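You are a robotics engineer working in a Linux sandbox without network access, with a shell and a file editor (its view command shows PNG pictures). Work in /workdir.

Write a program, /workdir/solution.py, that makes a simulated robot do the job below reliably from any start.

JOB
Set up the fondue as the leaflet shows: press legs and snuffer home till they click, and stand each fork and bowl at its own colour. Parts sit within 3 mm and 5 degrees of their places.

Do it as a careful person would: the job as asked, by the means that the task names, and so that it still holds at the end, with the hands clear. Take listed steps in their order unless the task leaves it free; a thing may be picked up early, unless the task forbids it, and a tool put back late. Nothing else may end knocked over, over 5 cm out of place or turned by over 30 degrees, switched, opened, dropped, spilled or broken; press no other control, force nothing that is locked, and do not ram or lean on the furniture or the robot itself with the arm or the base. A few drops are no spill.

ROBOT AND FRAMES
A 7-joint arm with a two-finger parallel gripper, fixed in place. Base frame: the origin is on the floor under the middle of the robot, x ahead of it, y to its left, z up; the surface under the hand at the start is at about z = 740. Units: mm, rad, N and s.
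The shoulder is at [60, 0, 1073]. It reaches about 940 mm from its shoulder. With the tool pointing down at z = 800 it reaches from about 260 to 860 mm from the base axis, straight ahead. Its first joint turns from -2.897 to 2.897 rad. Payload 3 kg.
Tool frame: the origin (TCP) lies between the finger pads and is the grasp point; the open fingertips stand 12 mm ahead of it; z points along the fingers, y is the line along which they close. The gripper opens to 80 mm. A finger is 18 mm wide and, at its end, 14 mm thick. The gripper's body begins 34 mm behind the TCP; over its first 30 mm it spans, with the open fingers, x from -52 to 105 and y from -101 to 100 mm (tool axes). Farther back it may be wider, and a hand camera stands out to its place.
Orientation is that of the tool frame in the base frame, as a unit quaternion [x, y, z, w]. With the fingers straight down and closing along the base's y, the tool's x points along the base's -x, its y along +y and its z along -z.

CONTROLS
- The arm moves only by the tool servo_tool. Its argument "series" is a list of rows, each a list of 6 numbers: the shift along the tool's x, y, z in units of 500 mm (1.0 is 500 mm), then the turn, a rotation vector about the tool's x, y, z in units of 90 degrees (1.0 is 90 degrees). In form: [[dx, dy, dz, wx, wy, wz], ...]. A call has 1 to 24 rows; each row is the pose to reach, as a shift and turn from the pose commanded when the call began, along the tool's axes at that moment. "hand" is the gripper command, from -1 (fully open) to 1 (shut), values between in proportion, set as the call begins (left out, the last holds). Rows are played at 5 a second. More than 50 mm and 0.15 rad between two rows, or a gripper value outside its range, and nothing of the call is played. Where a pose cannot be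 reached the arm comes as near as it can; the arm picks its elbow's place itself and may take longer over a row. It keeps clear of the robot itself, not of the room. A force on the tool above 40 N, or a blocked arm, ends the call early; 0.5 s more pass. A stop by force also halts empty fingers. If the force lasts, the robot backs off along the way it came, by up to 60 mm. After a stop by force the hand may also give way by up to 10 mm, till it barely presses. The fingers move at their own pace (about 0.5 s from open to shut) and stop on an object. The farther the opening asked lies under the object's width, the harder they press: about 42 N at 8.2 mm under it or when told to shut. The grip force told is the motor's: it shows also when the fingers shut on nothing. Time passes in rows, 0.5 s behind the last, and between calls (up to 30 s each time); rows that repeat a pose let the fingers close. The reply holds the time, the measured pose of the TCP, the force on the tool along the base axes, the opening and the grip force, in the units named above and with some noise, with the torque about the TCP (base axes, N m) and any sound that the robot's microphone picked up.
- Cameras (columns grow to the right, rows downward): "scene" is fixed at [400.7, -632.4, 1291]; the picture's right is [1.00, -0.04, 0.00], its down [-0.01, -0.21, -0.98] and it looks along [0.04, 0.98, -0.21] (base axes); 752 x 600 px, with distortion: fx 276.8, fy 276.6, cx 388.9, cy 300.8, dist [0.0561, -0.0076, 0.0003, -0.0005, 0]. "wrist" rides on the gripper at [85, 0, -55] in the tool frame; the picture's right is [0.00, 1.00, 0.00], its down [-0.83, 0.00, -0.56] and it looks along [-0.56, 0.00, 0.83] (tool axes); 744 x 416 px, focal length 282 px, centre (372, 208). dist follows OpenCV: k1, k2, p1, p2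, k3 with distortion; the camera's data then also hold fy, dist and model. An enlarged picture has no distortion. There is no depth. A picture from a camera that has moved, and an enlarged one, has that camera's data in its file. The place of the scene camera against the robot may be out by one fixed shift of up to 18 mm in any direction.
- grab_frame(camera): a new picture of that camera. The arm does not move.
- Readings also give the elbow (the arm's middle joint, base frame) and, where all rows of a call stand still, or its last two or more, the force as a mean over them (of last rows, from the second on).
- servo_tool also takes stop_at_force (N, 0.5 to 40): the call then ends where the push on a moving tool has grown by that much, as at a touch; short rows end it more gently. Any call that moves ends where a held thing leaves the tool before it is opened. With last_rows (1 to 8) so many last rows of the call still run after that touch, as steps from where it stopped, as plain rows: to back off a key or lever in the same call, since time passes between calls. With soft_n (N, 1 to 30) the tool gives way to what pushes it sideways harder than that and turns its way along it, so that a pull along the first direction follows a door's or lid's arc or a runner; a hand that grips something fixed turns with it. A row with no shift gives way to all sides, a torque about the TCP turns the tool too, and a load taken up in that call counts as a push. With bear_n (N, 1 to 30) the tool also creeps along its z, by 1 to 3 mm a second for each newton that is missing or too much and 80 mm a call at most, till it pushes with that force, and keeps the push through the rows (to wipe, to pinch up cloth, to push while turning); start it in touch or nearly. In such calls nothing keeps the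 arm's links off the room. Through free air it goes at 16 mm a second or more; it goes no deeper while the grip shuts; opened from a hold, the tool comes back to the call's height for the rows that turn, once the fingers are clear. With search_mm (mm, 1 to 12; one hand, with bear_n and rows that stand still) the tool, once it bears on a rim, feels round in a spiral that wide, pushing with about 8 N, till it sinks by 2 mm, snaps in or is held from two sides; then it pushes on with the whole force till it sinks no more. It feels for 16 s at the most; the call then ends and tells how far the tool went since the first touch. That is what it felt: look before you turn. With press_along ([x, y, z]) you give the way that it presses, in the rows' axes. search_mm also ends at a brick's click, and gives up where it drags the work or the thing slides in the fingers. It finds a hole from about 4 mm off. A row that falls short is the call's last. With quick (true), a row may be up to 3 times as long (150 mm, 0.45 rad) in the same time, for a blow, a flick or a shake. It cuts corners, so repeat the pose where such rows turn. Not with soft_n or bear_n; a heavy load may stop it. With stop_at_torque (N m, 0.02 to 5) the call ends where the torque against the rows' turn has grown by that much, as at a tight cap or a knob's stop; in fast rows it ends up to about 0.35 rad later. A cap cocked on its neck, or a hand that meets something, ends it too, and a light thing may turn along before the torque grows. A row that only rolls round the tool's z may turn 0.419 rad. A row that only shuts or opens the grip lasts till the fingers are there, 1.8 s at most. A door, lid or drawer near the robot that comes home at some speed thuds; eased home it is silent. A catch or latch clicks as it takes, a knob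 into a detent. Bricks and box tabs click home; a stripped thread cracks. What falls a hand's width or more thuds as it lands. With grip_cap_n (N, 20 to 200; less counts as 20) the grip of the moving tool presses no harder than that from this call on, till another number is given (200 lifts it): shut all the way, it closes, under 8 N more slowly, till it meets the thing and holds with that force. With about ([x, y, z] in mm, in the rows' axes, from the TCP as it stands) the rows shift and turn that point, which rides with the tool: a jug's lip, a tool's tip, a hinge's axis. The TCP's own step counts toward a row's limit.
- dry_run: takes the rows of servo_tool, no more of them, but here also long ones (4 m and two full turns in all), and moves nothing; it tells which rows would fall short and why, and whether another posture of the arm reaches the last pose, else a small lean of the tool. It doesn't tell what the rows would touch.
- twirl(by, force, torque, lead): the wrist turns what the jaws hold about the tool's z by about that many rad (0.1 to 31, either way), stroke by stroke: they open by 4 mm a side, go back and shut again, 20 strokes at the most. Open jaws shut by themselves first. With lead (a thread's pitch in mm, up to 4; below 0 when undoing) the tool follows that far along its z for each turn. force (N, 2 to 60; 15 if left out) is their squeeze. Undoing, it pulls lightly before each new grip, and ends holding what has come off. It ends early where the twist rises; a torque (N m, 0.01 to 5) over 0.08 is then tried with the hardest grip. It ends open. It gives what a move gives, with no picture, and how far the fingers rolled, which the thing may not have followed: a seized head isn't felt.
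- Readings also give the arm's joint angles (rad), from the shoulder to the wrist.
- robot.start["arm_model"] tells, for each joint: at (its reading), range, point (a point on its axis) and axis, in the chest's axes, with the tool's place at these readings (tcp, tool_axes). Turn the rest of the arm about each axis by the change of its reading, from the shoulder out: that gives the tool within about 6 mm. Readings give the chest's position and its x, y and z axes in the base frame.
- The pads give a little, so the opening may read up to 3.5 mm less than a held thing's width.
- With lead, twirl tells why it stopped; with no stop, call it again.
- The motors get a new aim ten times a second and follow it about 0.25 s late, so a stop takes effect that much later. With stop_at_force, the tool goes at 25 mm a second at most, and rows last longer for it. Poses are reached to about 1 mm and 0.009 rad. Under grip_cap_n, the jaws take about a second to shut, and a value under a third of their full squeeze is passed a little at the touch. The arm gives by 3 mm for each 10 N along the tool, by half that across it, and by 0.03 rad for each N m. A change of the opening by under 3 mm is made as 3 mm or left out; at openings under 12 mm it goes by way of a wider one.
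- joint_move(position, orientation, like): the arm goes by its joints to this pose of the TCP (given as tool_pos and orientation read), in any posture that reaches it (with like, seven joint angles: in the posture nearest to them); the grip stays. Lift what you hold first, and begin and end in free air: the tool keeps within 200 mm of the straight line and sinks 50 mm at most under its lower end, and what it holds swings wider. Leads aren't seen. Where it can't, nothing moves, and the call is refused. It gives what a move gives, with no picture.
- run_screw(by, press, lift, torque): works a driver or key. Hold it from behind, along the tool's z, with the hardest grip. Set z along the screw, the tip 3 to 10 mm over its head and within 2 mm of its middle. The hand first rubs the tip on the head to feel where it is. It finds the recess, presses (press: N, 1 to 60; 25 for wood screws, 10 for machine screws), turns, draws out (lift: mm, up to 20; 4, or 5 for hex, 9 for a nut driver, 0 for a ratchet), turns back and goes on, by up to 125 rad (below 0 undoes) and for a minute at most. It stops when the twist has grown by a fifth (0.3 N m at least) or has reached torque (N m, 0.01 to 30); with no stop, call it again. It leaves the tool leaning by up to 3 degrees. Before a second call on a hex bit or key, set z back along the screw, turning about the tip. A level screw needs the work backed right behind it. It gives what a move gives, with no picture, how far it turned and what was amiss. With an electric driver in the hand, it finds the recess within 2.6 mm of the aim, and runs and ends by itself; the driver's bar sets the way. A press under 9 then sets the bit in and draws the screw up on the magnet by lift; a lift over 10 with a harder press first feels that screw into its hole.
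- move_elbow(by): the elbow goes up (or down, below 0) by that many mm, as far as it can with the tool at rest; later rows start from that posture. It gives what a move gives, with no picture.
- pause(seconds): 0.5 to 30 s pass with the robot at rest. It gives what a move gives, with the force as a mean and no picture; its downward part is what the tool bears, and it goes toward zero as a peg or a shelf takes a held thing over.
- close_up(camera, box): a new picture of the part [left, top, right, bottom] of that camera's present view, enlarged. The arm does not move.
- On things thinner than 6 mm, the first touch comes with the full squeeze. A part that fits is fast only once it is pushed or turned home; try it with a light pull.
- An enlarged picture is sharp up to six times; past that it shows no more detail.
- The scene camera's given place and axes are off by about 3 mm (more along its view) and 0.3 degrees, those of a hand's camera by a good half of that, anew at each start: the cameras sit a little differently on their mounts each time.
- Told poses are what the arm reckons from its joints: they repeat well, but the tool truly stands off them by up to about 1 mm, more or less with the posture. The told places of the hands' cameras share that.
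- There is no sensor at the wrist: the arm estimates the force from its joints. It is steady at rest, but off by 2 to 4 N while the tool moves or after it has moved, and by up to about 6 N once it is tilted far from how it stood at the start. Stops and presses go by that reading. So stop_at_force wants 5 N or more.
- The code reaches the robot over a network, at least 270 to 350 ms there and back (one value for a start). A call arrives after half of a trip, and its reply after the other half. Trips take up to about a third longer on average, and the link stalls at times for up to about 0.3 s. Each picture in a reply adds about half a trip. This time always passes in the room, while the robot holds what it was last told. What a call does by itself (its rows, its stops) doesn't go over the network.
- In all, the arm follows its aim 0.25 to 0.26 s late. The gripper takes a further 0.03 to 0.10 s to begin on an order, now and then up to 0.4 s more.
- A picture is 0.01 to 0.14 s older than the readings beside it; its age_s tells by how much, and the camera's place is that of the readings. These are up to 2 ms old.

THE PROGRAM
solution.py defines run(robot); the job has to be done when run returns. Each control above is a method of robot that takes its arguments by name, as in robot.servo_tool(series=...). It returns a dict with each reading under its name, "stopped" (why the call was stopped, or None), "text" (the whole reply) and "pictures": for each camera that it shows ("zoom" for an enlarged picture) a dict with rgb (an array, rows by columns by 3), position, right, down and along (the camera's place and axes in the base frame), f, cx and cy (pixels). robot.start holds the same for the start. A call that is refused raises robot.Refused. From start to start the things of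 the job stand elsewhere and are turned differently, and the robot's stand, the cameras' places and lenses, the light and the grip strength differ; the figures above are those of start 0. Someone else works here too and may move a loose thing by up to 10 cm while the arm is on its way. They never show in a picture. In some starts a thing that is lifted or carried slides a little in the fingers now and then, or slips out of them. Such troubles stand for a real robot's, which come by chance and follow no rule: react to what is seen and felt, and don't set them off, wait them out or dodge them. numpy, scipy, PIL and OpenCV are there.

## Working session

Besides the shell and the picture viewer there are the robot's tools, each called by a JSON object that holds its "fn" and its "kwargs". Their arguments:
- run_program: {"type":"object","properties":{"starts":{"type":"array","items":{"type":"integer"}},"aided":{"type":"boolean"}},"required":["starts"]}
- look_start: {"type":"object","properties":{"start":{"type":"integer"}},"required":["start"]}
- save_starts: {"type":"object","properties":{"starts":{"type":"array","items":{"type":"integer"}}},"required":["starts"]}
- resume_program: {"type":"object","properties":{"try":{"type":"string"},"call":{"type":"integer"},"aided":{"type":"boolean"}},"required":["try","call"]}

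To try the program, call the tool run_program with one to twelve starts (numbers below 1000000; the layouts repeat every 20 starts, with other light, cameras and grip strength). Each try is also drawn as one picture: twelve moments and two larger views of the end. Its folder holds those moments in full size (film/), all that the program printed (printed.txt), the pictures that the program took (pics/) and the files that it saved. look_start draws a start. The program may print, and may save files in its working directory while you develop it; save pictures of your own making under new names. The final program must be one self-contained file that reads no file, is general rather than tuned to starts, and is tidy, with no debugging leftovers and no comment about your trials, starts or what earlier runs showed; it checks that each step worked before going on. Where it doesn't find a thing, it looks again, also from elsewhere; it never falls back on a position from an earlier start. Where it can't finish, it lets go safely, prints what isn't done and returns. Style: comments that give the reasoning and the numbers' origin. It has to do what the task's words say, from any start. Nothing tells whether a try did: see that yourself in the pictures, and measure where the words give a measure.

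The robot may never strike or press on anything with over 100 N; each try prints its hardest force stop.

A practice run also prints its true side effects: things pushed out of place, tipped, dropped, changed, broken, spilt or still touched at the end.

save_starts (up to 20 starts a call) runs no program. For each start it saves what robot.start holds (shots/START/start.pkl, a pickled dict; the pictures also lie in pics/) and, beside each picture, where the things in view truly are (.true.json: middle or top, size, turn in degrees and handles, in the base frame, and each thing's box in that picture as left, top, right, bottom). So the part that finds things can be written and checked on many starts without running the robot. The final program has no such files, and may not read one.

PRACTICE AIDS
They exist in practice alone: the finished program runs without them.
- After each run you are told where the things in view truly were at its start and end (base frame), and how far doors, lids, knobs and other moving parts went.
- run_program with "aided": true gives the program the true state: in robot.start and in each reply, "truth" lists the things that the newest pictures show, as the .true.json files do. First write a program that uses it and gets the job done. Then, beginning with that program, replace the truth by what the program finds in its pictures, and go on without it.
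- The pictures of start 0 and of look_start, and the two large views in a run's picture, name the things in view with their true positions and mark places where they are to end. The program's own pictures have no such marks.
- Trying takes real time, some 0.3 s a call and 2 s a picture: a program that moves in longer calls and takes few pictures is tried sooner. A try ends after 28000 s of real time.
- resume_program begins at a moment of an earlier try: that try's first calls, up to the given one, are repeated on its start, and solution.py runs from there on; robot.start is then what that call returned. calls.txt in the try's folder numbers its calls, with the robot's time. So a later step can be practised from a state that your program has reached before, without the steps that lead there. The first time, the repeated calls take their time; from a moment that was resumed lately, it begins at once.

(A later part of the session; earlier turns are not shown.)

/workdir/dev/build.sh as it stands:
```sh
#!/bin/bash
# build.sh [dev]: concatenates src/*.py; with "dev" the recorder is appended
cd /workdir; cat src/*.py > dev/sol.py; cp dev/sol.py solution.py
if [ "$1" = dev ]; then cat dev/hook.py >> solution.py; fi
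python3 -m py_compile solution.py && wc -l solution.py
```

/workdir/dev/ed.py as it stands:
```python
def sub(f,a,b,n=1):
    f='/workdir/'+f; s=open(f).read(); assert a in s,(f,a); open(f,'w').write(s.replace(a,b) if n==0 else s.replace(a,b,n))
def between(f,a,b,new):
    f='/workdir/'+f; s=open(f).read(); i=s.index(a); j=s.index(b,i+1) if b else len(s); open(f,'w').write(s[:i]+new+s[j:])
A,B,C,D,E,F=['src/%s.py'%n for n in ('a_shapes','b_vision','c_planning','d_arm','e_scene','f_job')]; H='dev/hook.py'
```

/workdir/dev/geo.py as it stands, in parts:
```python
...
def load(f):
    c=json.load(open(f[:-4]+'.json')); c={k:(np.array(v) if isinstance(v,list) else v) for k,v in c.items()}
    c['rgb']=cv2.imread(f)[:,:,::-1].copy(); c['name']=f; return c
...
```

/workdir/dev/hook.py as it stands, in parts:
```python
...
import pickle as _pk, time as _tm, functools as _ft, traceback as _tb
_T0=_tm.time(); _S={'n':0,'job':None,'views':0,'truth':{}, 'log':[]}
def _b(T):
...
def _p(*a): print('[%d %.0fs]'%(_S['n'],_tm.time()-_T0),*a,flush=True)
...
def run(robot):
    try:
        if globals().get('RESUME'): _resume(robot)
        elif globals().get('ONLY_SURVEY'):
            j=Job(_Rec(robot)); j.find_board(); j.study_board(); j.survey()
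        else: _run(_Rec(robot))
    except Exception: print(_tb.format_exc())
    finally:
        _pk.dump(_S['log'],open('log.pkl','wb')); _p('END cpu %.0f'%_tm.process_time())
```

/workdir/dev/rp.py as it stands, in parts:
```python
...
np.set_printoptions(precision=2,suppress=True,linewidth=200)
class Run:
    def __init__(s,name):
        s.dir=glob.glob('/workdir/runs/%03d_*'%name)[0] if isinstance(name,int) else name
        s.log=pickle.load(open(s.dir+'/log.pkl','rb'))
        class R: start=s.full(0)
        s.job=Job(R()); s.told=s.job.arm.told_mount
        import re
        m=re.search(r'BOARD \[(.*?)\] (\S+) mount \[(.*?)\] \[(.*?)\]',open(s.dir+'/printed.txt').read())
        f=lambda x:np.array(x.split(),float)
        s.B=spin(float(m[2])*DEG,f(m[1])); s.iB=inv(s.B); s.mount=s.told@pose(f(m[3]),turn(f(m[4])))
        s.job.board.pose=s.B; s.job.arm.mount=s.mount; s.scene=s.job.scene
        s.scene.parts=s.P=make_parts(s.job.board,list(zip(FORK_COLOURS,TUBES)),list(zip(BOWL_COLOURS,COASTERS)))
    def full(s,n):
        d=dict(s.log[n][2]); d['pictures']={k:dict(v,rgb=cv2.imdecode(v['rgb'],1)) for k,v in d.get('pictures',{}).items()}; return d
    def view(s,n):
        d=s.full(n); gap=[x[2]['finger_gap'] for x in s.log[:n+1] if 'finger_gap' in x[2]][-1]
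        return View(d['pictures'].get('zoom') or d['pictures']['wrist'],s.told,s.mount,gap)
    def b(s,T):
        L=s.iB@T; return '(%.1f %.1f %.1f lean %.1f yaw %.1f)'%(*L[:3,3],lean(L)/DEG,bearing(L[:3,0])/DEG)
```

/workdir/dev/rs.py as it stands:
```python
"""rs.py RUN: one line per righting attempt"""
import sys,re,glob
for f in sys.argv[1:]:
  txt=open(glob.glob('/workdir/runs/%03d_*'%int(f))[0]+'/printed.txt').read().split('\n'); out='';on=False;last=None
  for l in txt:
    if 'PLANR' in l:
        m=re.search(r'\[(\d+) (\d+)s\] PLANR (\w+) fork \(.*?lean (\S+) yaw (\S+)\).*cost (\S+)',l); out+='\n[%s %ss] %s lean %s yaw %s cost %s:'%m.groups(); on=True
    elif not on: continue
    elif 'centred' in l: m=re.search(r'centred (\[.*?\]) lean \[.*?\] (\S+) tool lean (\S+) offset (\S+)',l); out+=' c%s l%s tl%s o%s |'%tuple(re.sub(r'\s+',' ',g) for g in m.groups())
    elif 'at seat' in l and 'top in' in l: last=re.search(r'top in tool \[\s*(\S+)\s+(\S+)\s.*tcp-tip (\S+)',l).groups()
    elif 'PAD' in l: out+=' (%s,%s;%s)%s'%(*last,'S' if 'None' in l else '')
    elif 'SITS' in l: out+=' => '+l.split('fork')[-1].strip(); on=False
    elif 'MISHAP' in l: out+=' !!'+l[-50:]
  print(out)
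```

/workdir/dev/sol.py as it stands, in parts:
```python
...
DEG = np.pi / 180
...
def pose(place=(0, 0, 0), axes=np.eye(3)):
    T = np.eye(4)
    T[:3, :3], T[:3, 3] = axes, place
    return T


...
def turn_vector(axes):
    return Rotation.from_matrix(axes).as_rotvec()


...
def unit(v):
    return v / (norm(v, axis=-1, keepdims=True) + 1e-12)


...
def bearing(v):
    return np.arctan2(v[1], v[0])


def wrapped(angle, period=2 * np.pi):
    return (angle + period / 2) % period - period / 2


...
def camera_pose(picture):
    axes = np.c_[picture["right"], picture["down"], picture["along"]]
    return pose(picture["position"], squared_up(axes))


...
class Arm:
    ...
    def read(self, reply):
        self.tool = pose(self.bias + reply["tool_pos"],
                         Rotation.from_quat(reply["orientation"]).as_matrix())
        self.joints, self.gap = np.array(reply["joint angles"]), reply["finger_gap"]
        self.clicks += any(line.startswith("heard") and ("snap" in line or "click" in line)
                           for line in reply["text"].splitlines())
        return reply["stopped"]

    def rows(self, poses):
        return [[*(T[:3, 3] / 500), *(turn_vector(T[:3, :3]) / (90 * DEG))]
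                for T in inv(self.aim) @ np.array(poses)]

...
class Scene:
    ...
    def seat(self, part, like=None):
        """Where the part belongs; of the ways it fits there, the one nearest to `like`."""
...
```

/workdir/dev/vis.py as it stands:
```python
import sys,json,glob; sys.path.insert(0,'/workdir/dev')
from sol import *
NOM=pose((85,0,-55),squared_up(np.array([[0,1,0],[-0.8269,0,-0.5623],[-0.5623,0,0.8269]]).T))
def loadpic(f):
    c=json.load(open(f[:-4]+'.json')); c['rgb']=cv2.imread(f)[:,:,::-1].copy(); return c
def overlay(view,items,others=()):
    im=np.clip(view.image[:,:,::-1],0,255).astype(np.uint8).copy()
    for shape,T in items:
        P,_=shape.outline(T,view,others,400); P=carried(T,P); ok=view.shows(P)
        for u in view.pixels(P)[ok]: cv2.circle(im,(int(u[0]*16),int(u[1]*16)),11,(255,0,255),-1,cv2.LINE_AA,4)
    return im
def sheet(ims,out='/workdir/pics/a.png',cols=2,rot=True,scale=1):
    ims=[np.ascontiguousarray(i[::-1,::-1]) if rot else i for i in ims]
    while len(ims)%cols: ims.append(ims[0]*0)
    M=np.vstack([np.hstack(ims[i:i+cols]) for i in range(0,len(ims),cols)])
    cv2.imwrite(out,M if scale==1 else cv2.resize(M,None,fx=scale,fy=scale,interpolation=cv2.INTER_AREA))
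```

{"fn": "run_program", "kwargs": {"starts": [33,28], "aided": true}}

```text
start 33: the program ran to its end; ended at 1445 s after 756 calls; force stops 0; side effects: none; picture: runs/027_start33/film.png
truly, at the start (base frame, mm): fondue board middle [453.0, 50.0, 777.0], turned -91.0 degrees; fondue burner middle [325.0, -345.0, 761.0], turned -90.0 degrees; pot ring middle [360.0, -203.0, 756.0], turned -90.0 degrees; fondue pot middle [528.0, -210.0, 781.0], turned -90.0 degrees; fondue fork middle [421.0, 478.0, 764.0], turned -89.0 degrees; fondue fork middle [422.0, 447.0, 764.0], turned -89.0 degrees; fondue fork middle [422.0, 416.0, 764.0], turned -89.0 degrees; fondue fork middle [423.0, 385.0, 764.0], turned -89.0 degrees; fondue fork middle [423.0, 354.0, 764.0], turned -89.0 degrees; fondue fork middle [423.0, 323.0, 764.0], turned -89.0 degrees; sauce bowl middle [324.0, 261.0, 762.0], turned -89.0 degrees; sauce bowl middle [424.0, 262.0, 762.0], turned -89.0 degrees; sauce bowl middle [524.0, 263.0, 762.0], turned -89.0 degrees; burner snuffer middle [415.0, -345.0, 757.0], turned -90.0 degrees; stove leg middle [500.0, -323.0, 786.0], turned -90.0 degrees; stove leg middle [500.0, -367.0, 786.0], turned -90.0 degrees
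truly, at the end (base frame, mm): fondue board middle [453.0, 50.0, 777.0], turned -91.0 degrees; fondue burner middle [453.0, 50.0, 777.0], turned -88.0 degrees; pot ring middle [454.0, 50.0, 842.0], turned -91.0 degrees; fondue pot middle [455.0, 50.0, 878.0], turned 89.0 degrees; fondue fork middle [521.0, 146.0, 865.0], turned -49.0 degrees; fondue fork middle [553.0, 114.0, 865.0], turned -33.0 degrees; fondue fork middle [568.0, 71.0, 865.0], turned -18.0 degrees; fondue fork middle [569.0, 28.0, 865.0], turned -2.0 degrees; fondue fork middle [550.0, -15.0, 865.0], turned -16.0 degrees; fondue fork middle [520.0, -46.0, 865.0], turned 147.0 degrees; sauce bowl middle [373.0, 120.0, 778.0], turned -89.0 degrees; sauce bowl middle [347.0, 52.0, 778.0], turned 4.0 degrees; sauce bowl middle [371.0, -18.0, 778.0], turned 60.0 degrees; burner snuffer middle [453.0, 50.0, 800.0], turned -87.0 degrees; stove leg middle [497.0, 6.0, 803.0], turned -90.0 degrees; stove leg middle [409.0, 7.0, 803.0], turned -91.0 degrees
s]    see board v739 (0.1 0.0 0.2 lean 0.0 yaw -0) score 0.82 moved [ 0.  -0.1  0.2]
[739 2051s]    see red fork v739 (-97.1 67.2 19.8 lean 0.1 yaw 41) score 0.69 moved [-0.5  0.4 -0.2]
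[739 2051s]   at seat True off [-0.5  0.6 -0.2] lean 0.1 tip [-0.5  0.4 -0.2] top in tool [-73.4  98.1  72.1] tcp-tip -97.9
[739 2051s]   SITS red fork True off [-0.5  0.6 -0.2]
[742 2055s]    see board v742 (0.1 0.1 0.0 lean 0.0 yaw 0) score 0.82 moved [ 0.1 -0.1  0. ]
[742 2055s]    see blue fork v742 (-64.7 99.8 19.8 lean 0.2 yaw 57) score 0.75 moved [ 0.8  0.4 -0.2]
[742 2055s]   at seat True off [ 0.5  0.3 -0.2] lean 0.2 tip [ 0.8  0.4 -0.2] top in tool [-102.9   64.7   61.2] tcp-tip -65.1
[742 2055s]   SITS blue fork True off [ 0.5  0.3 -0.2]
[745 2059s]    see board v745 (0.1 0.2 -0.4 lean 0.0 yaw 0) score 0.84 moved [ 0.2 -0.1 -0.4]
[745 2059s]    see green fork v745 (-22.3 115.8 19.7 lean 0.1 yaw 82) score 0.82 moved [-0.  -0.2 -0.3]
[745 2059s]   at seat True off [-0.2 -0.2 -0.3] lean 0.1 tip [-0.  -0.2 -0.3] top in tool [-118.1   22.4   56.2] tcp-tip -22.5
[745 2059s]   SITS green fork True off [-0.2 -0.2 -0.3]
[748 2063s]    see board v748 (0.0 0.0 -0.1 lean 0.0 yaw 0) score 0.82 moved [ 0.  -0.  -0.1]
[748 2063s]    see yellow fork v748 (21.4 116.5 20.0 lean 0.1 yaw 89) score 0.75 moved [ 0.7  1.1 -0. ]
[748 2063s]   at seat True off [ 0.5  1.2 -0. ] lean 0.1 tip [ 0.7  1.1 -0. ] top in tool [-118.3  -21.2   55.7] tcp-tip 21.2
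[748 2063s]   SITS yellow fork True off [ 0.5  1.2 -0. ]
[750 2065s]    see board v750 (0.0 -0.2 0.3 lean 0.0 yaw 0) score 0.83 moved [-0.2 -0.   0.3]
[750 2066s]    see purple fork v750 (65.0 98.7 19.2 lean 0.1 yaw 75) score 0.85 moved [-0.2 -0.8 -0.8]
[750 2066s]   at seat True off [-0.3 -0.7 -0.8] lean 0.1 tip [-0.2 -0.8 -0.8] top in tool [-101.5  -64.6   62.2] tcp-tip 64.6
[750 2066s]   SITS purple fork True off [-0.3 -0.7 -0.8]
[753 2069s]    see board v753 (0.0 -0.1 0.2 lean 0.0 yaw -0) score 0.86 moved [-0.1 -0.   0.2]
[753 2070s]    see white fork v753 (95.4 67.3 19.8 lean 0.3 yaw -133) score 0.71 moved [-0.4  1.2 -0.2]
[753 2070s]   at seat True off [-0.4  0.7 -0.2] lean 0.3 tip [-0.4  1.2 -0.2] top in tool [-71.2 -96.   72.2] tcp-tip 94.7
[753 2070s]   SITS white fork True off [-0.4  0.7 -0.2]
[756 2074s]    see pot v756 (-0.1 2.2 100.0 lean 0.3 yaw 180) score 0.87 moved [1.9 0.8 0.4]
[756 2074s]   at seat True off [1.7 0.8 0.4] lean 0.4
[756 2074s]   SITS pot True off [1.7 0.8 0.4]
The fondue is set up.
[756 2074s] END cpu 221

start 28: the program ran to its end; ended at 1484 s after 902 calls; force stops 0; side effects: none; picture: runs/027_start28/film.png
truly, at the start (base frame, mm): fondue board middle [502.0, 361.0, 777.0], turned -45.0 degrees; fondue burner middle [686.0, -14.0, 761.0], turned -45.0 degrees; pot ring middle [610.0, 111.0, 756.0], turned -45.0 degrees; fondue pot middle [734.0, 225.0, 781.0], turned -45.0 degrees; fondue fork middle [188.0, 648.0, 764.0], turned -44.0 degrees; fondue fork middle [211.0, 626.0, 764.0], turned -44.0 degrees; fondue fork middle [233.0, 605.0, 764.0], turned -44.0 degrees; fondue fork middle [255.0, 583.0, 764.0], turned -44.0 degrees; fondue fork middle [278.0, 562.0, 764.0], turned -44.0 degrees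; fondue fork middle [300.0, 540.0, 764.0], turned -44.0 degrees; sauce bowl middle [274.0, 426.0, 762.0], turned -44.0 degrees; sauce bowl middle [344.0, 498.0, 762.0], turned -44.0 degrees; sauce bowl middle [413.0, 570.0, 762.0], turned -44.0 degrees; burner snuffer middle [750.0, 49.0, 757.0], turned -45.0 degrees; stove leg middle [794.0, 125.0, 786.0], turned -45.0 degrees; stove leg middle [825.0, 94.0, 786.0], turned -45.0 degrees
truly, at the end (base frame, mm): fondue board middle [502.0, 361.0, 777.0], turned -45.0 degrees; fondue burner middle [502.0, 362.0, 777.0], turned -41.0 degrees; pot ring middle [502.0, 362.0, 842.0], turned -45.0 degrees; fondue pot middle [502.0, 362.0, 878.0], turned -46.0 degrees; fondue fork middle [482.0, 478.0, 865.0], turned 33.0 degrees; fondue fork middle [527.0, 477.0, 865.0], turned 21.0 degrees; fondue fork middle [569.0, 458.0, 865.0], turned -26.0 degrees; fondue fork middle [601.0, 427.0, 865.0], turned 48.0 degrees; fondue fork middle [617.0, 385.0, 865.0], turned 25.0 degrees; fondue fork middle [618.0, 341.0, 865.0], turned -138.0 degrees; sauce bowl middle [395.0, 353.0, 778.0], turned -80.0 degrees; sauce bowl middle [427.0, 287.0, 778.0], turned 16.0 degrees; sauce bowl middle [492.0, 256.0, 778.0], turned 17.0 degrees; burner snuffer middle [502.0, 362.0, 800.0], turned -42.0 degrees; stove leg middle [564.0, 361.0, 803.0], turned -51.0 degrees; stove leg middle [440.0, 362.0, 803.0], turned -37.0 degrees
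 -0.5  0.2]
[885 2186s]    see board v885 (0.0 0.0 0.3 lean 0.0 yaw -0) score 0.88 moved [0.  0.  0.3]
[885 2186s]    see red fork v885 (-97.4 69.6 19.5 lean 0.5 yaw 75) score 0.78 moved [ 0.8  1.9 -0.5]
[885 2186s]   at seat True off [ 0.6  1.  -0.5] lean 0.5 tip [ 0.8  1.9 -0.5] top in tool [-76.9  98.   71. ] tcp-tip -99.2
[885 2186s]   SITS red fork True off [ 0.6  1.  -0.5]
[888 2189s]    see board v888 (0.1 -0.0 0.1 lean 0.0 yaw 0) score 0.91 moved [ 0.  -0.1  0.1]
[888 2190s]    see blue fork v888 (-64.5 100.3 20.0 lean 0.1 yaw 66) score 0.82 moved [0.8 1.1 0. ]
[888 2190s]   at seat True off [0.7 1.1 0. ] lean 0.1 tip [0.8 1.1 0. ] top in tool [-106.5   66.    59.4] tcp-tip -66.2
[888 2190s]   SITS blue fork True off [0.7 1.1 0. ]
[891 2193s]    see board v891 (0.0 0.0 -0.0 lean 0.0 yaw 0) score 0.89 moved [ 0.  0. -0.]
[891 2194s]    see green fork v891 (-21.5 116.2 19.8 lean 0.1 yaw 11) score 0.84 moved [ 1.  -0.4 -0.2]
[891 2194s]   at seat True off [ 0.9 -0.4 -0.2] lean 0.1 tip [ 1.  -0.4 -0.2] top in tool [-121.4   23.    54.1] tcp-tip -23.1
[891 2194s]   SITS green fork True off [ 0.9 -0.4 -0.2]
[893 2196s]    see board v893 (-0.1 0.0 -0.1 lean 0.0 yaw -0) score 0.89 moved [-0.   0.1 -0.1]
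[893 2197s]    see yellow fork v893 (23.1 116.6 19.9 lean 0.1 yaw 83) score 0.79 moved [ 0.9  0.1 -0.1]
[893 2197s]   at seat True off [ 0.9  0.3 -0.1] lean 0.0 tip [ 0.9  0.1 -0.1] top in tool [-121.8  -21.5   53.9] tcp-tip 21.4
[893 2197s]   SITS yellow fork True off [ 0.9  0.3 -0.1]
[896 2200s]    see board v896 (0.1 -0.0 0.0 lean 0.0 yaw 0) score 0.89 moved [ 0.1 -0.1  0. ]
[896 2200s]    see purple fork v896 (64.6 99.5 20.3 lean 0.2 yaw 65) score 0.87 moved [0.6 0.1 0.3]
[896 2200s]   at seat True off [0.3 0.2 0.3] lean 0.2 tip [0.6 0.1 0.3] top in tool [-105.   -62.7   59.5] tcp-tip 62.9
[896 2200s]   SITS purple fork True off [0.3 0.2 0.3]
[899 2204s]    see board v899 (-0.1 -0.1 0.2 lean 0.0 yaw 0) score 0.90 moved [-0.1 -0.   0.2]
[899 2204s]    see white fork v899 (95.9 68.6 19.9 lean 0.3 yaw -92) score 0.79 moved [ 0.1  1.2 -0.1]
[899 2204s]   at seat True off [ 0.2  0.6 -0.1] lean 0.4 tip [ 0.1  1.2 -0.1] top in tool [-75.7 -95.3  70.5] tcp-tip 94.1
[899 2204s]   SITS white fork True off [ 0.2  0.6 -0.1]
[902 2208s]    see pot v902 (0.2 0.9 99.9 lean 0.2 yaw -0) score 0.88 moved [ 0.2 -0.  -0. ]
[902 2208s]   at seat True off [ 0.1  0.1 -0. ] lean 0.2
[902 2208s]   SITS pot True off [ 0.1  0.1 -0. ]
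The fondue is set up.
[902 2208s] END cpu 182
```

```bash
cd /workdir; cat > dev/sum.py <<'E'
"""sum.py DIR...: short account of a dev run"""
import sys,re,glob
for d in sys.argv[1:]:
  for f in sorted(glob.glob('/workdir/runs/%s*/printed.txt'%d)):
    L=open(f).read().split('\n'); print('==',f.split('/')[-2],[l for l in L if ' END ' in l])
    out=[]
    for l in L:
        if 'SITS' in l:
            m=re.search(r'\[(\d+) (\d+)s\]\s+SITS (.*) (True|False) off (.*)',l); out.append('%s@%s%s'%(m[3].replace(' fork','F').replace(' bowl','B').replace(' ',''),m[1],'' if m[4]=='True' else '!'))
        elif re.search(r'MISHAP|^[a-zA-Z]|thud|passed its|REFUSED|left the tool|SURVEY missing \[.+\]|NONE',l): out.append('\n  '+l[:170]+'\n  ')
    print(' '.join(out))
E
python3 dev/sum.py 027; sed -i "s|glob.glob('/workdir/runs/%03d_\*'%int(f))\[0\]|glob.glob('/workdir/runs/%s*'%f)[0]|" dev/rs.py; python3 dev/rs.py 027_start33 027_start28 | cut -c1-230
```

```text
== 027_start28 ['[902 2208s] END cpu 182']
burner@38 snuffer@58 leg1@82 leg2@109 leg3@132 leg4@163 ring@181 pot@203 whiteF@225 purpleF@246 yellowF@270 greenF@296 blueF@317 redF@337 redF@357 blueF@379! blueF@400! blueF@420! blueF@443 greenF@461! greenF@482! greenF@520! greenF@548 yellowF@578! yellowF@602 purpleF@624 whiteF@651! whiteF@671! whiteF@691! whiteF@710! whiteF@731! whiteF@753! greenB@775 yellowB@798 redB@822 redB@829 yellowB@832 greenB@835 redF@837 blueF@840 greenF@843 yellowF@846 purpleF@849 pot@852 whiteF@872 redB@876 yellowB@879 greenB@882 redF@885 blueF@888 greenF@891 yellowF@893 purpleF@896 whiteF@899 pot@902 
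  The fondue is set up.
  
== 027_start33 ['[756 2074s] END cpu 221']
burner@42 snuffer@63 leg1@84 leg2@106 leg3@127 leg4@149 ring@173 pot@193 whiteF@220 purpleF@242 yellowF@266 greenF@287 blueF@310 redF@335 redF@355! redF@374! redF@394! redF@425 blueF@449 greenF@469 yellowF@493! yellowF@518! yellowF@537! yellowF@561 purpleF@583 whiteF@612! whiteF@633 greenB@680 
  [680 1891s] PLAN yellow bowl (395.8 -34.0 3.7 lean 0.0 yaw -3) NONE 5.5s
   
  [680 1895s] PLAN yellow bowl (259.6 76.9 3.9 lean 0.2 yaw 1) NONE 3.6s
   yellowB@704 redB@726 redB@730 yellowB@733 greenB@736 redF@739 blueF@742 greenF@745 yellowF@748 purpleF@750 whiteF@753 pot@756 
  The fondue is set up.
  

[335 1075s] red lean 5.4 yaw 38 cost 0.17: c[-0.7 0.3 0.9] l0.13 tl0.51 o-0 | (-15.7,-3.6;-1.4)S => False off [-3.1  6.9 -1. ]
[355 1117s] red lean 4.7 yaw 38 cost 0.01: c[ 0.5 -0.3 1.3] l0.05 tl0.26 o-0 | (-18.,2.3;-0.3)S => False off [-5.7  5.9 -1.2]
[374 1158s] red lean 5.3 yaw 40 cost 0.01: c[-0.3 0.7 1.1] l0.15 tl0.26 o-0 | (16.,-0.9;0.2)S => False off [ 5.1 -5.4 -0.2]
[394 1196s] red lean 5.2 yaw 40 cost 0.01: c[-0.7 0.3 0.9] l0.07 tl0.34 o-0 | (-2.,0.5;-0.3)S => True off [-0.6  0.3 -0.6]
[425 1267s] blue lean 5.7 yaw 57 cost 0.03: c[ 0.2 -0.3 1.3] l0.10 tl0.23 o-0 | (-0.4,-0.6;0.4)S => True off [ 0.  -0.1 -0.2]
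[449 1325s] green lean 6.1 yaw 81 cost 2.87: c[ 0.3 -0.6 1.5] l0.11 tl0.26 o-0 | (0.,0.2;-0.0)S => True off [-0.3 -0.4 -1. ]
[469 1372s] yellow lean 6.1 yaw 87 cost 1.21: c[0.2 0.2 1.4] l0.20 tl0.11 o-0 | (15.,-2.3;-0.2)S => False off [-7.  -0.6 -0.1]
[493 1420s] yellow lean 5.0 yaw 88 cost 1.92: c[0. 0.2 1.8] l0.18 tl0.77 o-0 | (-15.1,-0.;-0.4)S => False off [ 7.8 -0.7 -0.6]
[518 1473s] yellow lean 5.1 yaw 87 cost 1.21: c[-0.1 0.6 1.6] l0.05 tl0.32 o-0 | (14.9,-2.7;0.3)S => False off [-7.1 -0.5 -0.1]
[537 1511s] yellow lean 5.1 yaw 89 cost 2.35: c[-0.3 1.1 1.7] l0.14 tl0.41 o-0 | (-1.8,1.1;-0.4)S => True off [ 0.1  1.2 -0.3]
[561 1566s] purple lean 5.7 yaw 73 cost 1.23: c[-0.4 -0.8 0.9] l0.11 tl0.16 o-0 | (-1.,0.2;-0.2)S => True off [-0.6 -0.8 -0.4]
[583 1613s] white lean 6.4 yaw -135 cost 0.65: c[ 0.1 -0.4 1.8] l0.07 tl0.36 o-0 | (13.5,-3.3;-0.7)S => False off [-5.7  3.7 -0. ]
[612 1670s] white lean 4.7 yaw -134 cost 1.21: c[0.4 0.7 1.8] l0.20 tl0.23 o-0 | (-0.5,0.1;-0.4)S => True off [-0.   0.5 -0.7]

[337 1012s] red lean 6.2 yaw 75 cost 0.20: c[0.5 0.2 2.1] l0.14 tl0.16 o-0 | (-0.1,-0.3;0.4)S => True off [ 0.5  0.2 -0.1]
[357 1058s] blue lean 4.9 yaw 66 cost 0.02: c[-0.1 0.3 1.3] l0.17 tl0.11 o-0 | (-15.1,4.9;1.0)S => False off [-5.7 -4.8 -0.2]
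[379 1101s] blue lean 5.2 yaw 64 cost 0.61: c[-0.1 0. 1.6] l0.21 tl0.26 o-0 | (15.,3.3;0.6)S => False off [ 7.   0.5 -0. ]
[400 1143s] blue lean 4.7 yaw 64 cost 0.01: c[ 0.2 -0.1 1.5] l0.11 tl0.11 o-0 | (13.1,3.5;0.0)S => False off [ 6.9  0.5 -0.3]
[420 1186s] blue lean 4.6 yaw 66 cost 0.01: c[-0.2 0.5 0.4] l0.08 tl0.58 o-0 | (-0.2,0.2;-0.0)S => True off [0.  0.6 0.1]
[443 1241s] green lean 6.0 yaw 89 cost 6.72: c[-0.3 0.2 2.6] l0.17 tl0.16 o-90 | => False off [ 5.3  6.7 -1.1]
[461 1305s] green lean 6.2 yaw 10 cost 0.15: c[-0.4 -0.6 1. ] l0.16 tl0.11 o-0 | (-17.4,-3.2;-0.1)S => False off [-5.5  5.4 -0.3]
[482 1349s] green lean 5.4 yaw 11 cost 0.61: c[0.8 0.4 1.2] l0.13 tl0.26 o-0 | (-9.6,1.8;0.9)S => False off [-3.8  2.1 -0.1]
[520 1430s] green lean 2.5 yaw 11 cost 0.00: c[ 0.4 -0.7 1.5] l0.22 tl0.98 o-0 | (0.3,-0.5;0.0)S => True off [ 0.4 -0.2  0.6]
[548 1486s] yellow lean 2.2 yaw 82 cost 1.32: c[0.2 0.4 1.3] l0.13 tl0.32 o-0 | (-17.6,2.;0.7)S => False off [-5.6 -5.4 -0.2]
[578 1547s] yellow lean 5.1 yaw 81 cost 1.21: c[ 0.4 -0.2 2.3] l0.24 tl0.11 o-0 | (0.6,2.6;0.6) (-0.9,0.6;-0.5)S => True off [0.7 0.1 0.1]
[602 1604s] purple lean 4.9 yaw 67 cost 2.63: c[0.2 0.3 1. ] l0.16 tl0.46 o-0 | (-0.9,0.9;-0.3)S => True off [-0.3 -0.1  0.3]
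[624 1650s] white lean 6.0 yaw -90 cost 0.24: c[0.4 0.2 1.7] l0.13 tl0.26 o-0 | (0.3,-2.4;-0.5) (-17.,-0.7;0.5)S => False off [-5.4 -5.4 -0. ]
[651 1704s] white lean 5.3 yaw -89 cost 0.01: c[-0.6 -0.4 1.5] l0.15 tl0.46 o-0 | (-14.6,1.1;-0.7)S => False off [-5.1 -5.4  0.1]
[671 1743s] white lean 5.0 yaw -89 cost 0.01: c[-0.1 0.1 1.9] l0.09 tl0.11 o-0 | (-16.2,-1.3;0.2)S => False off [-5.5 -5.2  0.1]
[691 1780s] white lean 5.2 yaw -91 cost 0.61: c[0.3 0.1 1.6] l0.13 tl0.16 o-0 | (-16.6,0.3;-0.3)S => False off [-5.4 -5.4  0. ]
[710 1815s] white lean 5.2 yaw -91 cost 0.61: c[ 0.6 -0.5 1.8] l0.23 tl0.11 o-0 | (-14.4,-3.9;0.2)S => False off [-6.  -4.3 -0.2]
[731 1852s] white lean 5.0 yaw -91 cost 0.61: c[-0.7 0.8 0.9] l0.22 tl0.11 o-0 | (14.,2.5;-0.7)S => False off [ 5.5  4.6 -0.2]
[852 2123s] white lean 4.7 yaw -92 cost 2.03: c[-0.2 0.9 1. ] l0.19 tl0.36 o-0 | (0.8,0.2;-0.7)S => True off [ 0.1  0.8 -0.4]
```

View /workdir/runs/027_start33/film.png

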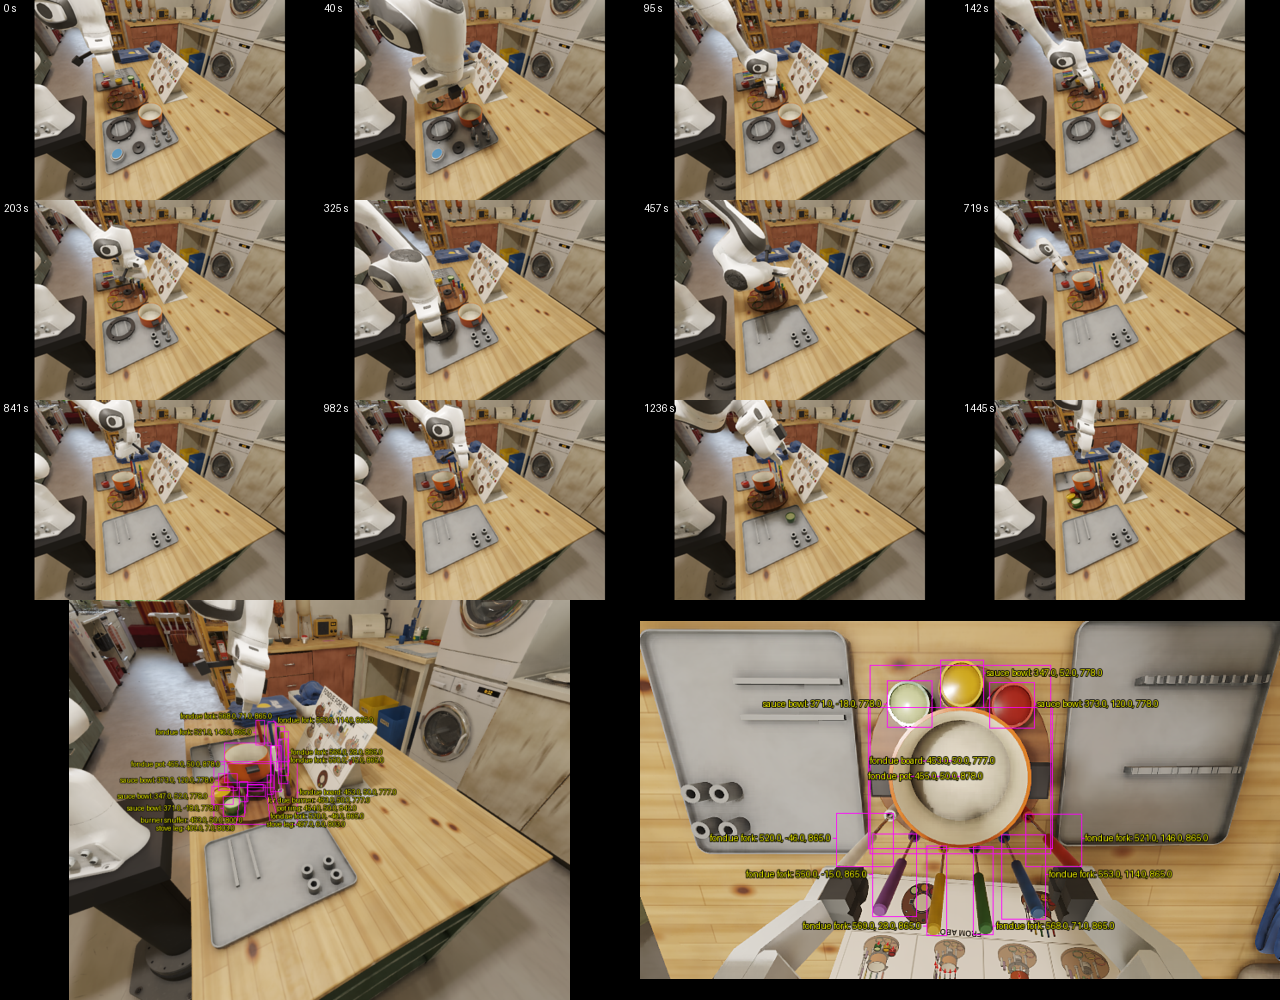

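```bash
cd /workdir; cat > dev/t_falls.py <<'E'
from rp import *
import re,sys
for d in sys.argv[1:]:
    r=Run(glob.glob('/workdir/runs/%s*'%d)[0]); j=r.job; sc=r.scene
    L=open(r.dir+'/printed.txt').read().split('\n')
    def num(s): return np.array(s.split(),float)
    def tool(n):
        for k in range(n,0,-1):
            dd=r.log[k][2]
            if dd.get('pictures'): return r.view(k).tool,k
    for i,l in enumerate(L):
        if 'centred' not in l: continue
        n=int(l[1:].split()[0]); m=re.search(r'centred \[(.*?)\] lean \[(.*?)\]',l); tip=num(m[1]); ln=num(m[2])
        k=max(k for k in range(i) if 'took gap' in L[k]); pre=[x for x in L[:k] if 'at seat' in x][-1]; name=re.search(r'see (\w+) fork',[x for x in L[:k] if ' fork v' in x][-1])[1]
        mm=re.search(r'off \[(.*?)\] lean (\S+) tip \[(.*?)\]',pre); pmid,ptip=num(mm[1]),num(mm[3])
        nxt=[x for x in L[i:i+40] if 'at seat' in x][0]; n2=int(nxt[1:].split()[0]); top=num(re.search(r'top in tool \[(.*?)\]',nxt)[1])
        if not any('PAD' in x for x in L[i:i+8]): continue
        T1=r.view(n).tool; T2=r.view(n2).tool; x=unit(T1[:3,0]*(1,1,0))
        dl=(T2[:3,2]-T1[:3,2])@x/DEG*-1   # change of the fork's lean along x
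        # believed lean along x
        f=[p for p in r.P if p.name.startswith(name)][0]
        see=[x_ for x_ in L[:i] if ' fork v' in x_][-1]; 
        tr=[t for t in r.log[n][2].get('truth',[]) if 'fork' in t['name'] and norm(np.array(t['centre'][:2])-sc.seat(f)[:2,3])<20]
        Tz=T1[:3,2]; lx=(ln[0]*DEG+Tz@x*-1*-1)   # fork axis in tool frame -> level frame
        ax=T1[:3,:3]@np.r_[ln*DEG,-1]; lx=ax@x/DEG
        rim=(ptip+(pmid-ptip)*55/105); 
        print('%-7s n%d pre mid %5.1f tip %5.1f rim r %.1f | held tip %5.1f lean %5.2f +%5.2f hand dx %5.1f| true-bel %s yawerr %s| fell %5.1f %5.1f'%(name,n,pmid@x,ptip@x,norm(rim[:2]),tip@x,lx,dl,(T2[:3,3]-T1[:3,3])@x,
           '%5.1f'%((np.array(tr[0]['centre'])-sc.seat(f)[:3,3])@x-tip@x-105*lx*DEG) if tr else '  -  ','%3d'%(wrapped(tr[0]['yaw']*DEG-bearing(x),np.pi)/DEG) if tr else '',top[0],top[1]), 'tool %d'%(bearing(x)/DEG))
E
cd dev; python3 t_falls.py 027_start33 027_start28; grep BOARD ../runs/027*/printed.txt | cut -c1-150
```

```text
red     n347 pre mid  -1.5 tip  -0.5 rim r 3.2 | held tip  -0.7 lean  0.20 +-0.01 hand dx   0.3| true-bel   0.6 yawerr   5| fell -15.7  -3.6 tool -52
red     n366 pre mid  -7.0 tip   1.5 rim r 3.0 | held tip   0.5 lean  0.14 +-0.01 hand dx   0.1| true-bel   0.2 yawerr   4| fell -18.0   2.4 tool -51
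red     n386 pre mid  -7.5 tip   1.8 rim r 3.1 | held tip  -0.7 lean  0.23 +-0.02 hand dx   0.0| true-bel   0.7 yawerr   4| fell  16.6  -1.0 tool -51
red     n417 pre mid   6.6 tip  -3.3 rim r 1.9 | held tip  -0.7 lean  0.15 + 0.00 hand dx  -0.0| true-bel   0.8 yawerr   2| fell  -1.9   0.5 tool -50
blue    n441 pre mid  -0.5 tip  -0.2 rim r 2.3 | held tip   0.3 lean  0.22 +-0.01 hand dx  -0.4| true-bel  -0.2 yawerr   1| fell   1.0  -0.4 tool -33
green   n461 pre mid  -1.4 tip  -1.9 rim r 3.4 | held tip  -0.4 lean  0.06 +-0.06 hand dx  -0.3| true-bel   1.5 yawerr  -8| fell  -1.0   0.2 tool 170
yellow  n485 pre mid  -0.5 tip  -1.0 rim r 3.6 | held tip  -0.2 lean  0.23 +-0.02 hand dx   0.1| true-bel   0.9 yawerr  -1| fell  15.4  -2.2 tool 177
yellow  n510 pre mid   5.9 tip  -3.5 rim r 1.6 | held tip   0.0 lean  0.02 +-0.06 hand dx  -0.0| true-bel   0.0 yawerr   0| fell -15.9   0.1 tool 177
yellow  n529 pre mid  -7.8 tip   1.0 rim r 3.6 | held tip   0.1 lean -0.04 + 0.01 hand dx  -0.1| true-bel   1.0 yawerr   0| fell  15.0  -2.7 tool 176
yellow  n553 pre mid   6.0 tip  -3.5 rim r 1.6 | held tip   0.3 lean -0.04 + 0.06 hand dx   0.0| true-bel  -0.2 yawerr   0| fell  -1.2   0.9 tool 178
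purple  n575 pre mid  -0.7 tip  -1.2 rim r 3.3 | held tip   0.2 lean  0.13 +-0.04 hand dx   0.2| true-bel   0.2 yawerr   1| fell  -1.5   0.1 tool 163
white   n604 pre mid  -1.6 tip  -0.1 rim r 3.1 | held tip  -0.4 lean -0.02 + 0.01 hand dx   0.1| true-bel   0.7 yawerr  14| fell  13.7  -3.3 tool 134
white   n625 pre mid   5.9 tip  -2.9 rim r 1.8 | held tip   0.2 lean  0.02 +-0.03 hand dx   0.1| true-bel   0.8 yawerr  11| fell  -0.6   0.2 tool 135
red     n349 pre mid   1.1 tip  -0.4 rim r 3.0 | held tip   0.5 lean -0.21 +-0.04 hand dx   0.3| true-bel   0.1 yawerr   2| fell   0.6  -0.3 tool 30
blue    n371 pre mid   1.2 tip   0.2 rim r 2.5 | held tip   0.0 lean -0.27 +-0.02 hand dx   0.2| true-bel  -0.6 yawerr   5| fell -14.9   4.9 tool 21
blue    n392 pre mid  -6.8 tip   2.0 rim r 2.8 | held tip  -0.1 lean -0.32 + 0.02 hand dx   0.1| true-bel  -0.8 yawerr   5| fell  15.1   3.3 tool 19
blue    n412 pre mid   6.7 tip  -1.7 rim r 2.8 | held tip   0.2 lean -0.07 +-0.03 hand dx  -0.1| true-bel  -0.2 yawerr   4| fell  13.1   3.5 tool 19
blue    n435 pre mid   6.8 tip  -2.0 rim r 2.8 | held tip  -0.0 lean -0.30 +-0.13 hand dx   0.2| true-bel   0.4 yawerr   0| fell  -0.1   0.2 tool 20
green   n474 pre mid   0.2 tip  -0.1 rim r 3.1 | held tip   0.0 lean -0.22 +-0.02 hand dx   0.1| true-bel  -1.0 yawerr   6| fell -17.4  -3.2 tool -35
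green   n512 pre mid  -7.6 tip   2.1 rim r 3.0 | held tip   0.4 lean -0.02 +-0.02 hand dx  -0.0| true-bel  -1.0 yawerr   7| fell  -9.3   1.8 tool -33
green   n540 pre mid  -4.2 tip  -0.5 rim r 2.4 | held tip   0.7 lean -0.34 +-0.05 hand dx  -0.0| true-bel  -1.5 yawerr   8| fell  -0.0  -0.5 tool -34
yellow  n570 pre mid   1.4 tip  -0.3 rim r 3.1 | held tip   0.4 lean -0.16 +-0.11 hand dx  -0.3| true-bel   0.8 yawerr  10| fell -17.4   1.9 tool 36
yellow  n591 pre mid  -7.6 tip   2.0 rim r 3.0 | held tip   0.2 lean -0.06 +-0.05 hand dx   0.0| true-bel   0.2 yawerr  12| fell   0.6   2.6 tool 35
purple  n616 pre mid   1.7 tip  -0.1 rim r 2.9 | held tip   0.3 lean -0.26 + 0.01 hand dx  -0.2| true-bel  -1.0 yawerr   3| fell  -2.2   0.2 tool 21
white   n640 pre mid   1.0 tip  -0.4 rim r 3.2 | held tip   0.4 lean -0.28 +-0.03 hand dx   0.2| true-bel  -0.3 yawerr   6| fell   0.3  -2.4 tool 44
white   n663 pre mid  -7.4 tip   1.7 rim r 3.0 | held tip  -0.7 lean -0.28 +-0.04 hand dx  -0.1| true-bel  -0.6 yawerr   5| fell -14.8   1.0 tool 45
white   n683 pre mid  -7.4 tip   1.8 rim r 3.0 | held tip   0.0 lean -0.13 +-0.10 hand dx  -0.3| true-bel  -0.1 yawerr   1| fell -16.7  -1.3 tool 45
white   n702 pre mid  -7.6 tip   2.0 rim r 3.0 | held tip   0.3 lean -0.18 +-0.04 hand dx  -0.4| true-bel  -1.1 yawerr   1| fell -17.2   0.3 tool 44
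white   n723 pre mid  -7.6 tip   1.8 rim r 3.1 | held tip   0.1 lean -0.40 +-0.02 hand dx   0.2| true-bel  -0.5 yawerr   2| fell -14.9  -3.7 tool 43
white   n745 pre mid  -7.2 tip   1.5 rim r 3.1 | held tip   0.1 lean  0.05 +-0.07 hand dx   0.1| true-bel   0.1 yawerr   1| fell  13.7   2.5 tool 43
white   n864 pre mid  -7.3 tip   1.7 rim r 3.0 | held tip  -0.5 lean -0.03 + 0.05 hand dx  -0.3| true-bel   1.0 yawerr   0| fell   0.4   0.2 tool -137
../runs/027_start28/printed.txt:[13 25s] BOARD [503.3 360.3 739.9] -44.91 mount [ 1.44  1.02 -1.94] [-0.0018  0.002   0.0005] ['white fork', 'purple f
../runs/027_start33/printed.txt:[13 24s] BOARD [453.4  50.1 740.1] -90.41 mount [ 0.69 -0.04 -2.08] [ 0.0003  0.0007 -0.0002] ['white fork', 'purple f
```

```bash
cd /workdir; dev/x <<'E'
from rp import *
for d in ('027_start33','027_start28','012'):
    r=Run(glob.glob('/workdir/runs/%s*'%d)[0]); rows=[];Rs=[];P=[]
    for n,(k,kw,dd) in enumerate(r.log):
        if dd.get('pictures') and 'tool_pos' in dd and n:
            p=dd['pictures'].get('zoom') or dd['pictures'].get('wrist')
            if p is None: continue
            V=camera_pose(p)@inv(r.told); T=pose(dd['tool_pos']+r.job.arm.bias,Rotation.from_quat(dd['orientation']).as_matrix())
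            rows.append(turn_vector(V[:3,:3]@T[:3,:3].T)/DEG); Rs.append(T[:3,:3]); P.append(V[:3,3]-T[:3,3])
    y=np.array(rows); Rs=np.array(Rs); A=np.concatenate([np.tile(np.eye(3),(len(y),1,1)),Rs],2).reshape(-1,6)
    c=np.linalg.lstsq(A,y.ravel(),rcond=None)[0]; print(d,len(y),'base',c[:3].round(3),'tool',c[3:].round(3),'resid',(y.ravel()-A@c).std().round(3),'raw',y.std(0))
    P=np.array(P); c=np.linalg.lstsq(A,P.ravel(),rcond=None)[0]; print('   pos base',c[:3].round(2),'tool',c[3:].round(2),'resid',(P.ravel()-A@c).std().round(3),'bias',r.job.arm.bias)
    st=r.log[0][2]; print('  ',st['orientation'],st['arm_model']['tool_axes'] if 'tool_axes' in st['arm_model'] else list(st['arm_model'])[:9])
E
```

```text
Traceback (most recent call last):
  File "/workdir/dev/_tmp7622.py", line 10, in <module>
    y=np.array(rows); Rs=np.array(Rs); A=np.concatenate([np.tile(np.eye(3),(len(y),1,1)),Rs],2).reshape(-1,6)
                                         ~~~~~~~~~~~~~~^^^^^^^^^^^^^^^^^^^^^^^^^^^^^^^^^^^^^^^^
ValueError: all the input arrays must have same number of dimensions, but the array at index 0 has 3 dimension(s) and the array at index 1 has 1 dimension(s)
```

```bash
cd /workdir; dev/x <<'E'
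from rp import *
for d in ('027_start33','027_start28','012'):
    r=Run(glob.glob('/workdir/runs/%s*'%d)[0]); rows=[];Rs=[];P=[]
    for n,(k,kw,dd) in enumerate(r.log):
        if 'tool_pos' in dd and k not in('dry_run',): last=dd
        if dd.get('pictures') and n:
            p=dd['pictures'].get('zoom') or dd['pictures'].get('wrist')
            if p is None: continue
            V=camera_pose(p)@inv(r.told); T=pose(last['tool_pos']+r.job.arm.bias,Rotation.from_quat(last['orientation']).as_matrix())
            rows.append(turn_vector(V[:3,:3]@T[:3,:3].T)/DEG); Rs.append(T[:3,:3]); P.append(V[:3,3]-T[:3,3])
    y=np.array(rows); Rs=np.array(Rs); A=np.concatenate([np.tile(np.eye(3),(len(y),1,1)),Rs],2).reshape(-1,6)
    c=np.linalg.lstsq(A,y.ravel(),rcond=None)[0]; print(d,len(y),'base',c[:3].round(3),'tool',c[3:].round(3),'resid',(y.ravel()-A@c).std().round(3),'raw',y.std(0))
    P=np.array(P); c=np.linalg.lstsq(A,P.ravel(),rcond=None)[0]; print('   pos base',c[:3].round(2),'tool',c[3:].round(2),'resid',(P.ravel()-A@c).std().round(3),'bias',r.job.arm.bias)
    st=r.log[0][2]; print('  ',st['orientation'],st['arm_model']['tool_axes'] if 'tool_axes' in st['arm_model'] else list(st['arm_model'])[:9])
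print([k for k in r.log[4][2]],r.log[4][0])
E
```

```text
027_start33 178 base [0.02 0.04 0.09] tool [ 0.01 -0.05  0.08] resid 0.056 raw [0.07 0.07 0.06]
   pos base [ 0.27 -0.14  0.08] tool [ 0.05 -0.03  0.01] resid 0.215 bias [ 0.41  0.22 -0.28]
   [0.0, 1.0, 0.0, 0.0] [[-1.0, -0.0004, -0.0002], [-0.0004, 1.0, -0.0002], [0.0002, -0.0002, -1.0]]
027_start28 225 base [ 0.06 -0.06 -0.  ] tool [ 0.04  0.07 -0.  ] resid 0.055 raw [0.08 0.07 0.06]
   pos base [ 0.27  0.22 -0.22] tool [ 0.15 -0.06  0.03] resid 0.214 bias [ 0.62 -0.54 -0.17]
   [0.0, 1.0, 0.0, 0.0] [[-1.0, 0.0003, -0.0004], [0.0003, 1.0, 0.0], [0.0004, 0.0, -1.0]]
012 45 base [0.03 0.01 0.06] tool [0.06 0.01 0.07] resid 0.059 raw [0.07 0.07 0.06]
   pos base [0.19 0.05 0.67] tool [0.06 0.03 0.6 ] resid 0.189 bias [ 0.57 -0.35 -0.34]
   [-0.001, 1.0, 0.001, 0.0] [[-1.0, -0.0009, 0.0005], [-0.0009, 1.0, 0.0013], [-0.0005, 0.0013, -1.0]]
['stopped', 'text', 't', 'tool_pos', 'orientation', 'wrist_force', 'moment', 'finger_gap', 'grasp_force', 'joint angles', 'elbow', "joints allow a turn about the tool's z of", 'chest position', 'chest axes', 'pictures'] servo_tool
```

```bash
cd /workdir; dev/x <<'E'
from ed import *
sub(H,"_T0=_tm.time(); _S={'n':0,'job':None,'views':0,'truth':{}, 'log':[]}","""class _Log(list):
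    def append(s,x):
        if len(s)>1:
            with open('log.pkl','ab') as f:
                for y in s: _pk.dump(y,f)
            s.clear()
        list.append(s,x)
_T0=_tm.time(); _S={'n':0,'job':None,'views':0,'truth':{}, 'log':_Log()}""")
sub(H,"_pk.dump(_S['log'],open('log.pkl','wb')); _p('END cpu %.0f'%_tm.process_time())","_S['log'].append(('end',{},{})); _S['log'].append(('end',{},{})); _S['log'].append(('end',{},{})); import resource; _p('END cpu %.0f mem %.0f'%(_tm.process_time(),resource.getrusage(0).ru_maxrss/1000))")
sub('dev/rp.py',"s.log=pickle.load(open(s.dir+'/log.pkl','rb'))","s.log=load_log(s.dir)")
sub('dev/rp.py',"class Run:","""def load_log(d):
    out=[]
    with open(d+'/log.pkl','rb') as f:
        while True:
            try: x=pickle.load(f)
            except EOFError: return out
            if isinstance(x,list): return x
            out.append(x)
class Run:""")
E
dev/build.sh dev
```

```text
1957 solution.py
```

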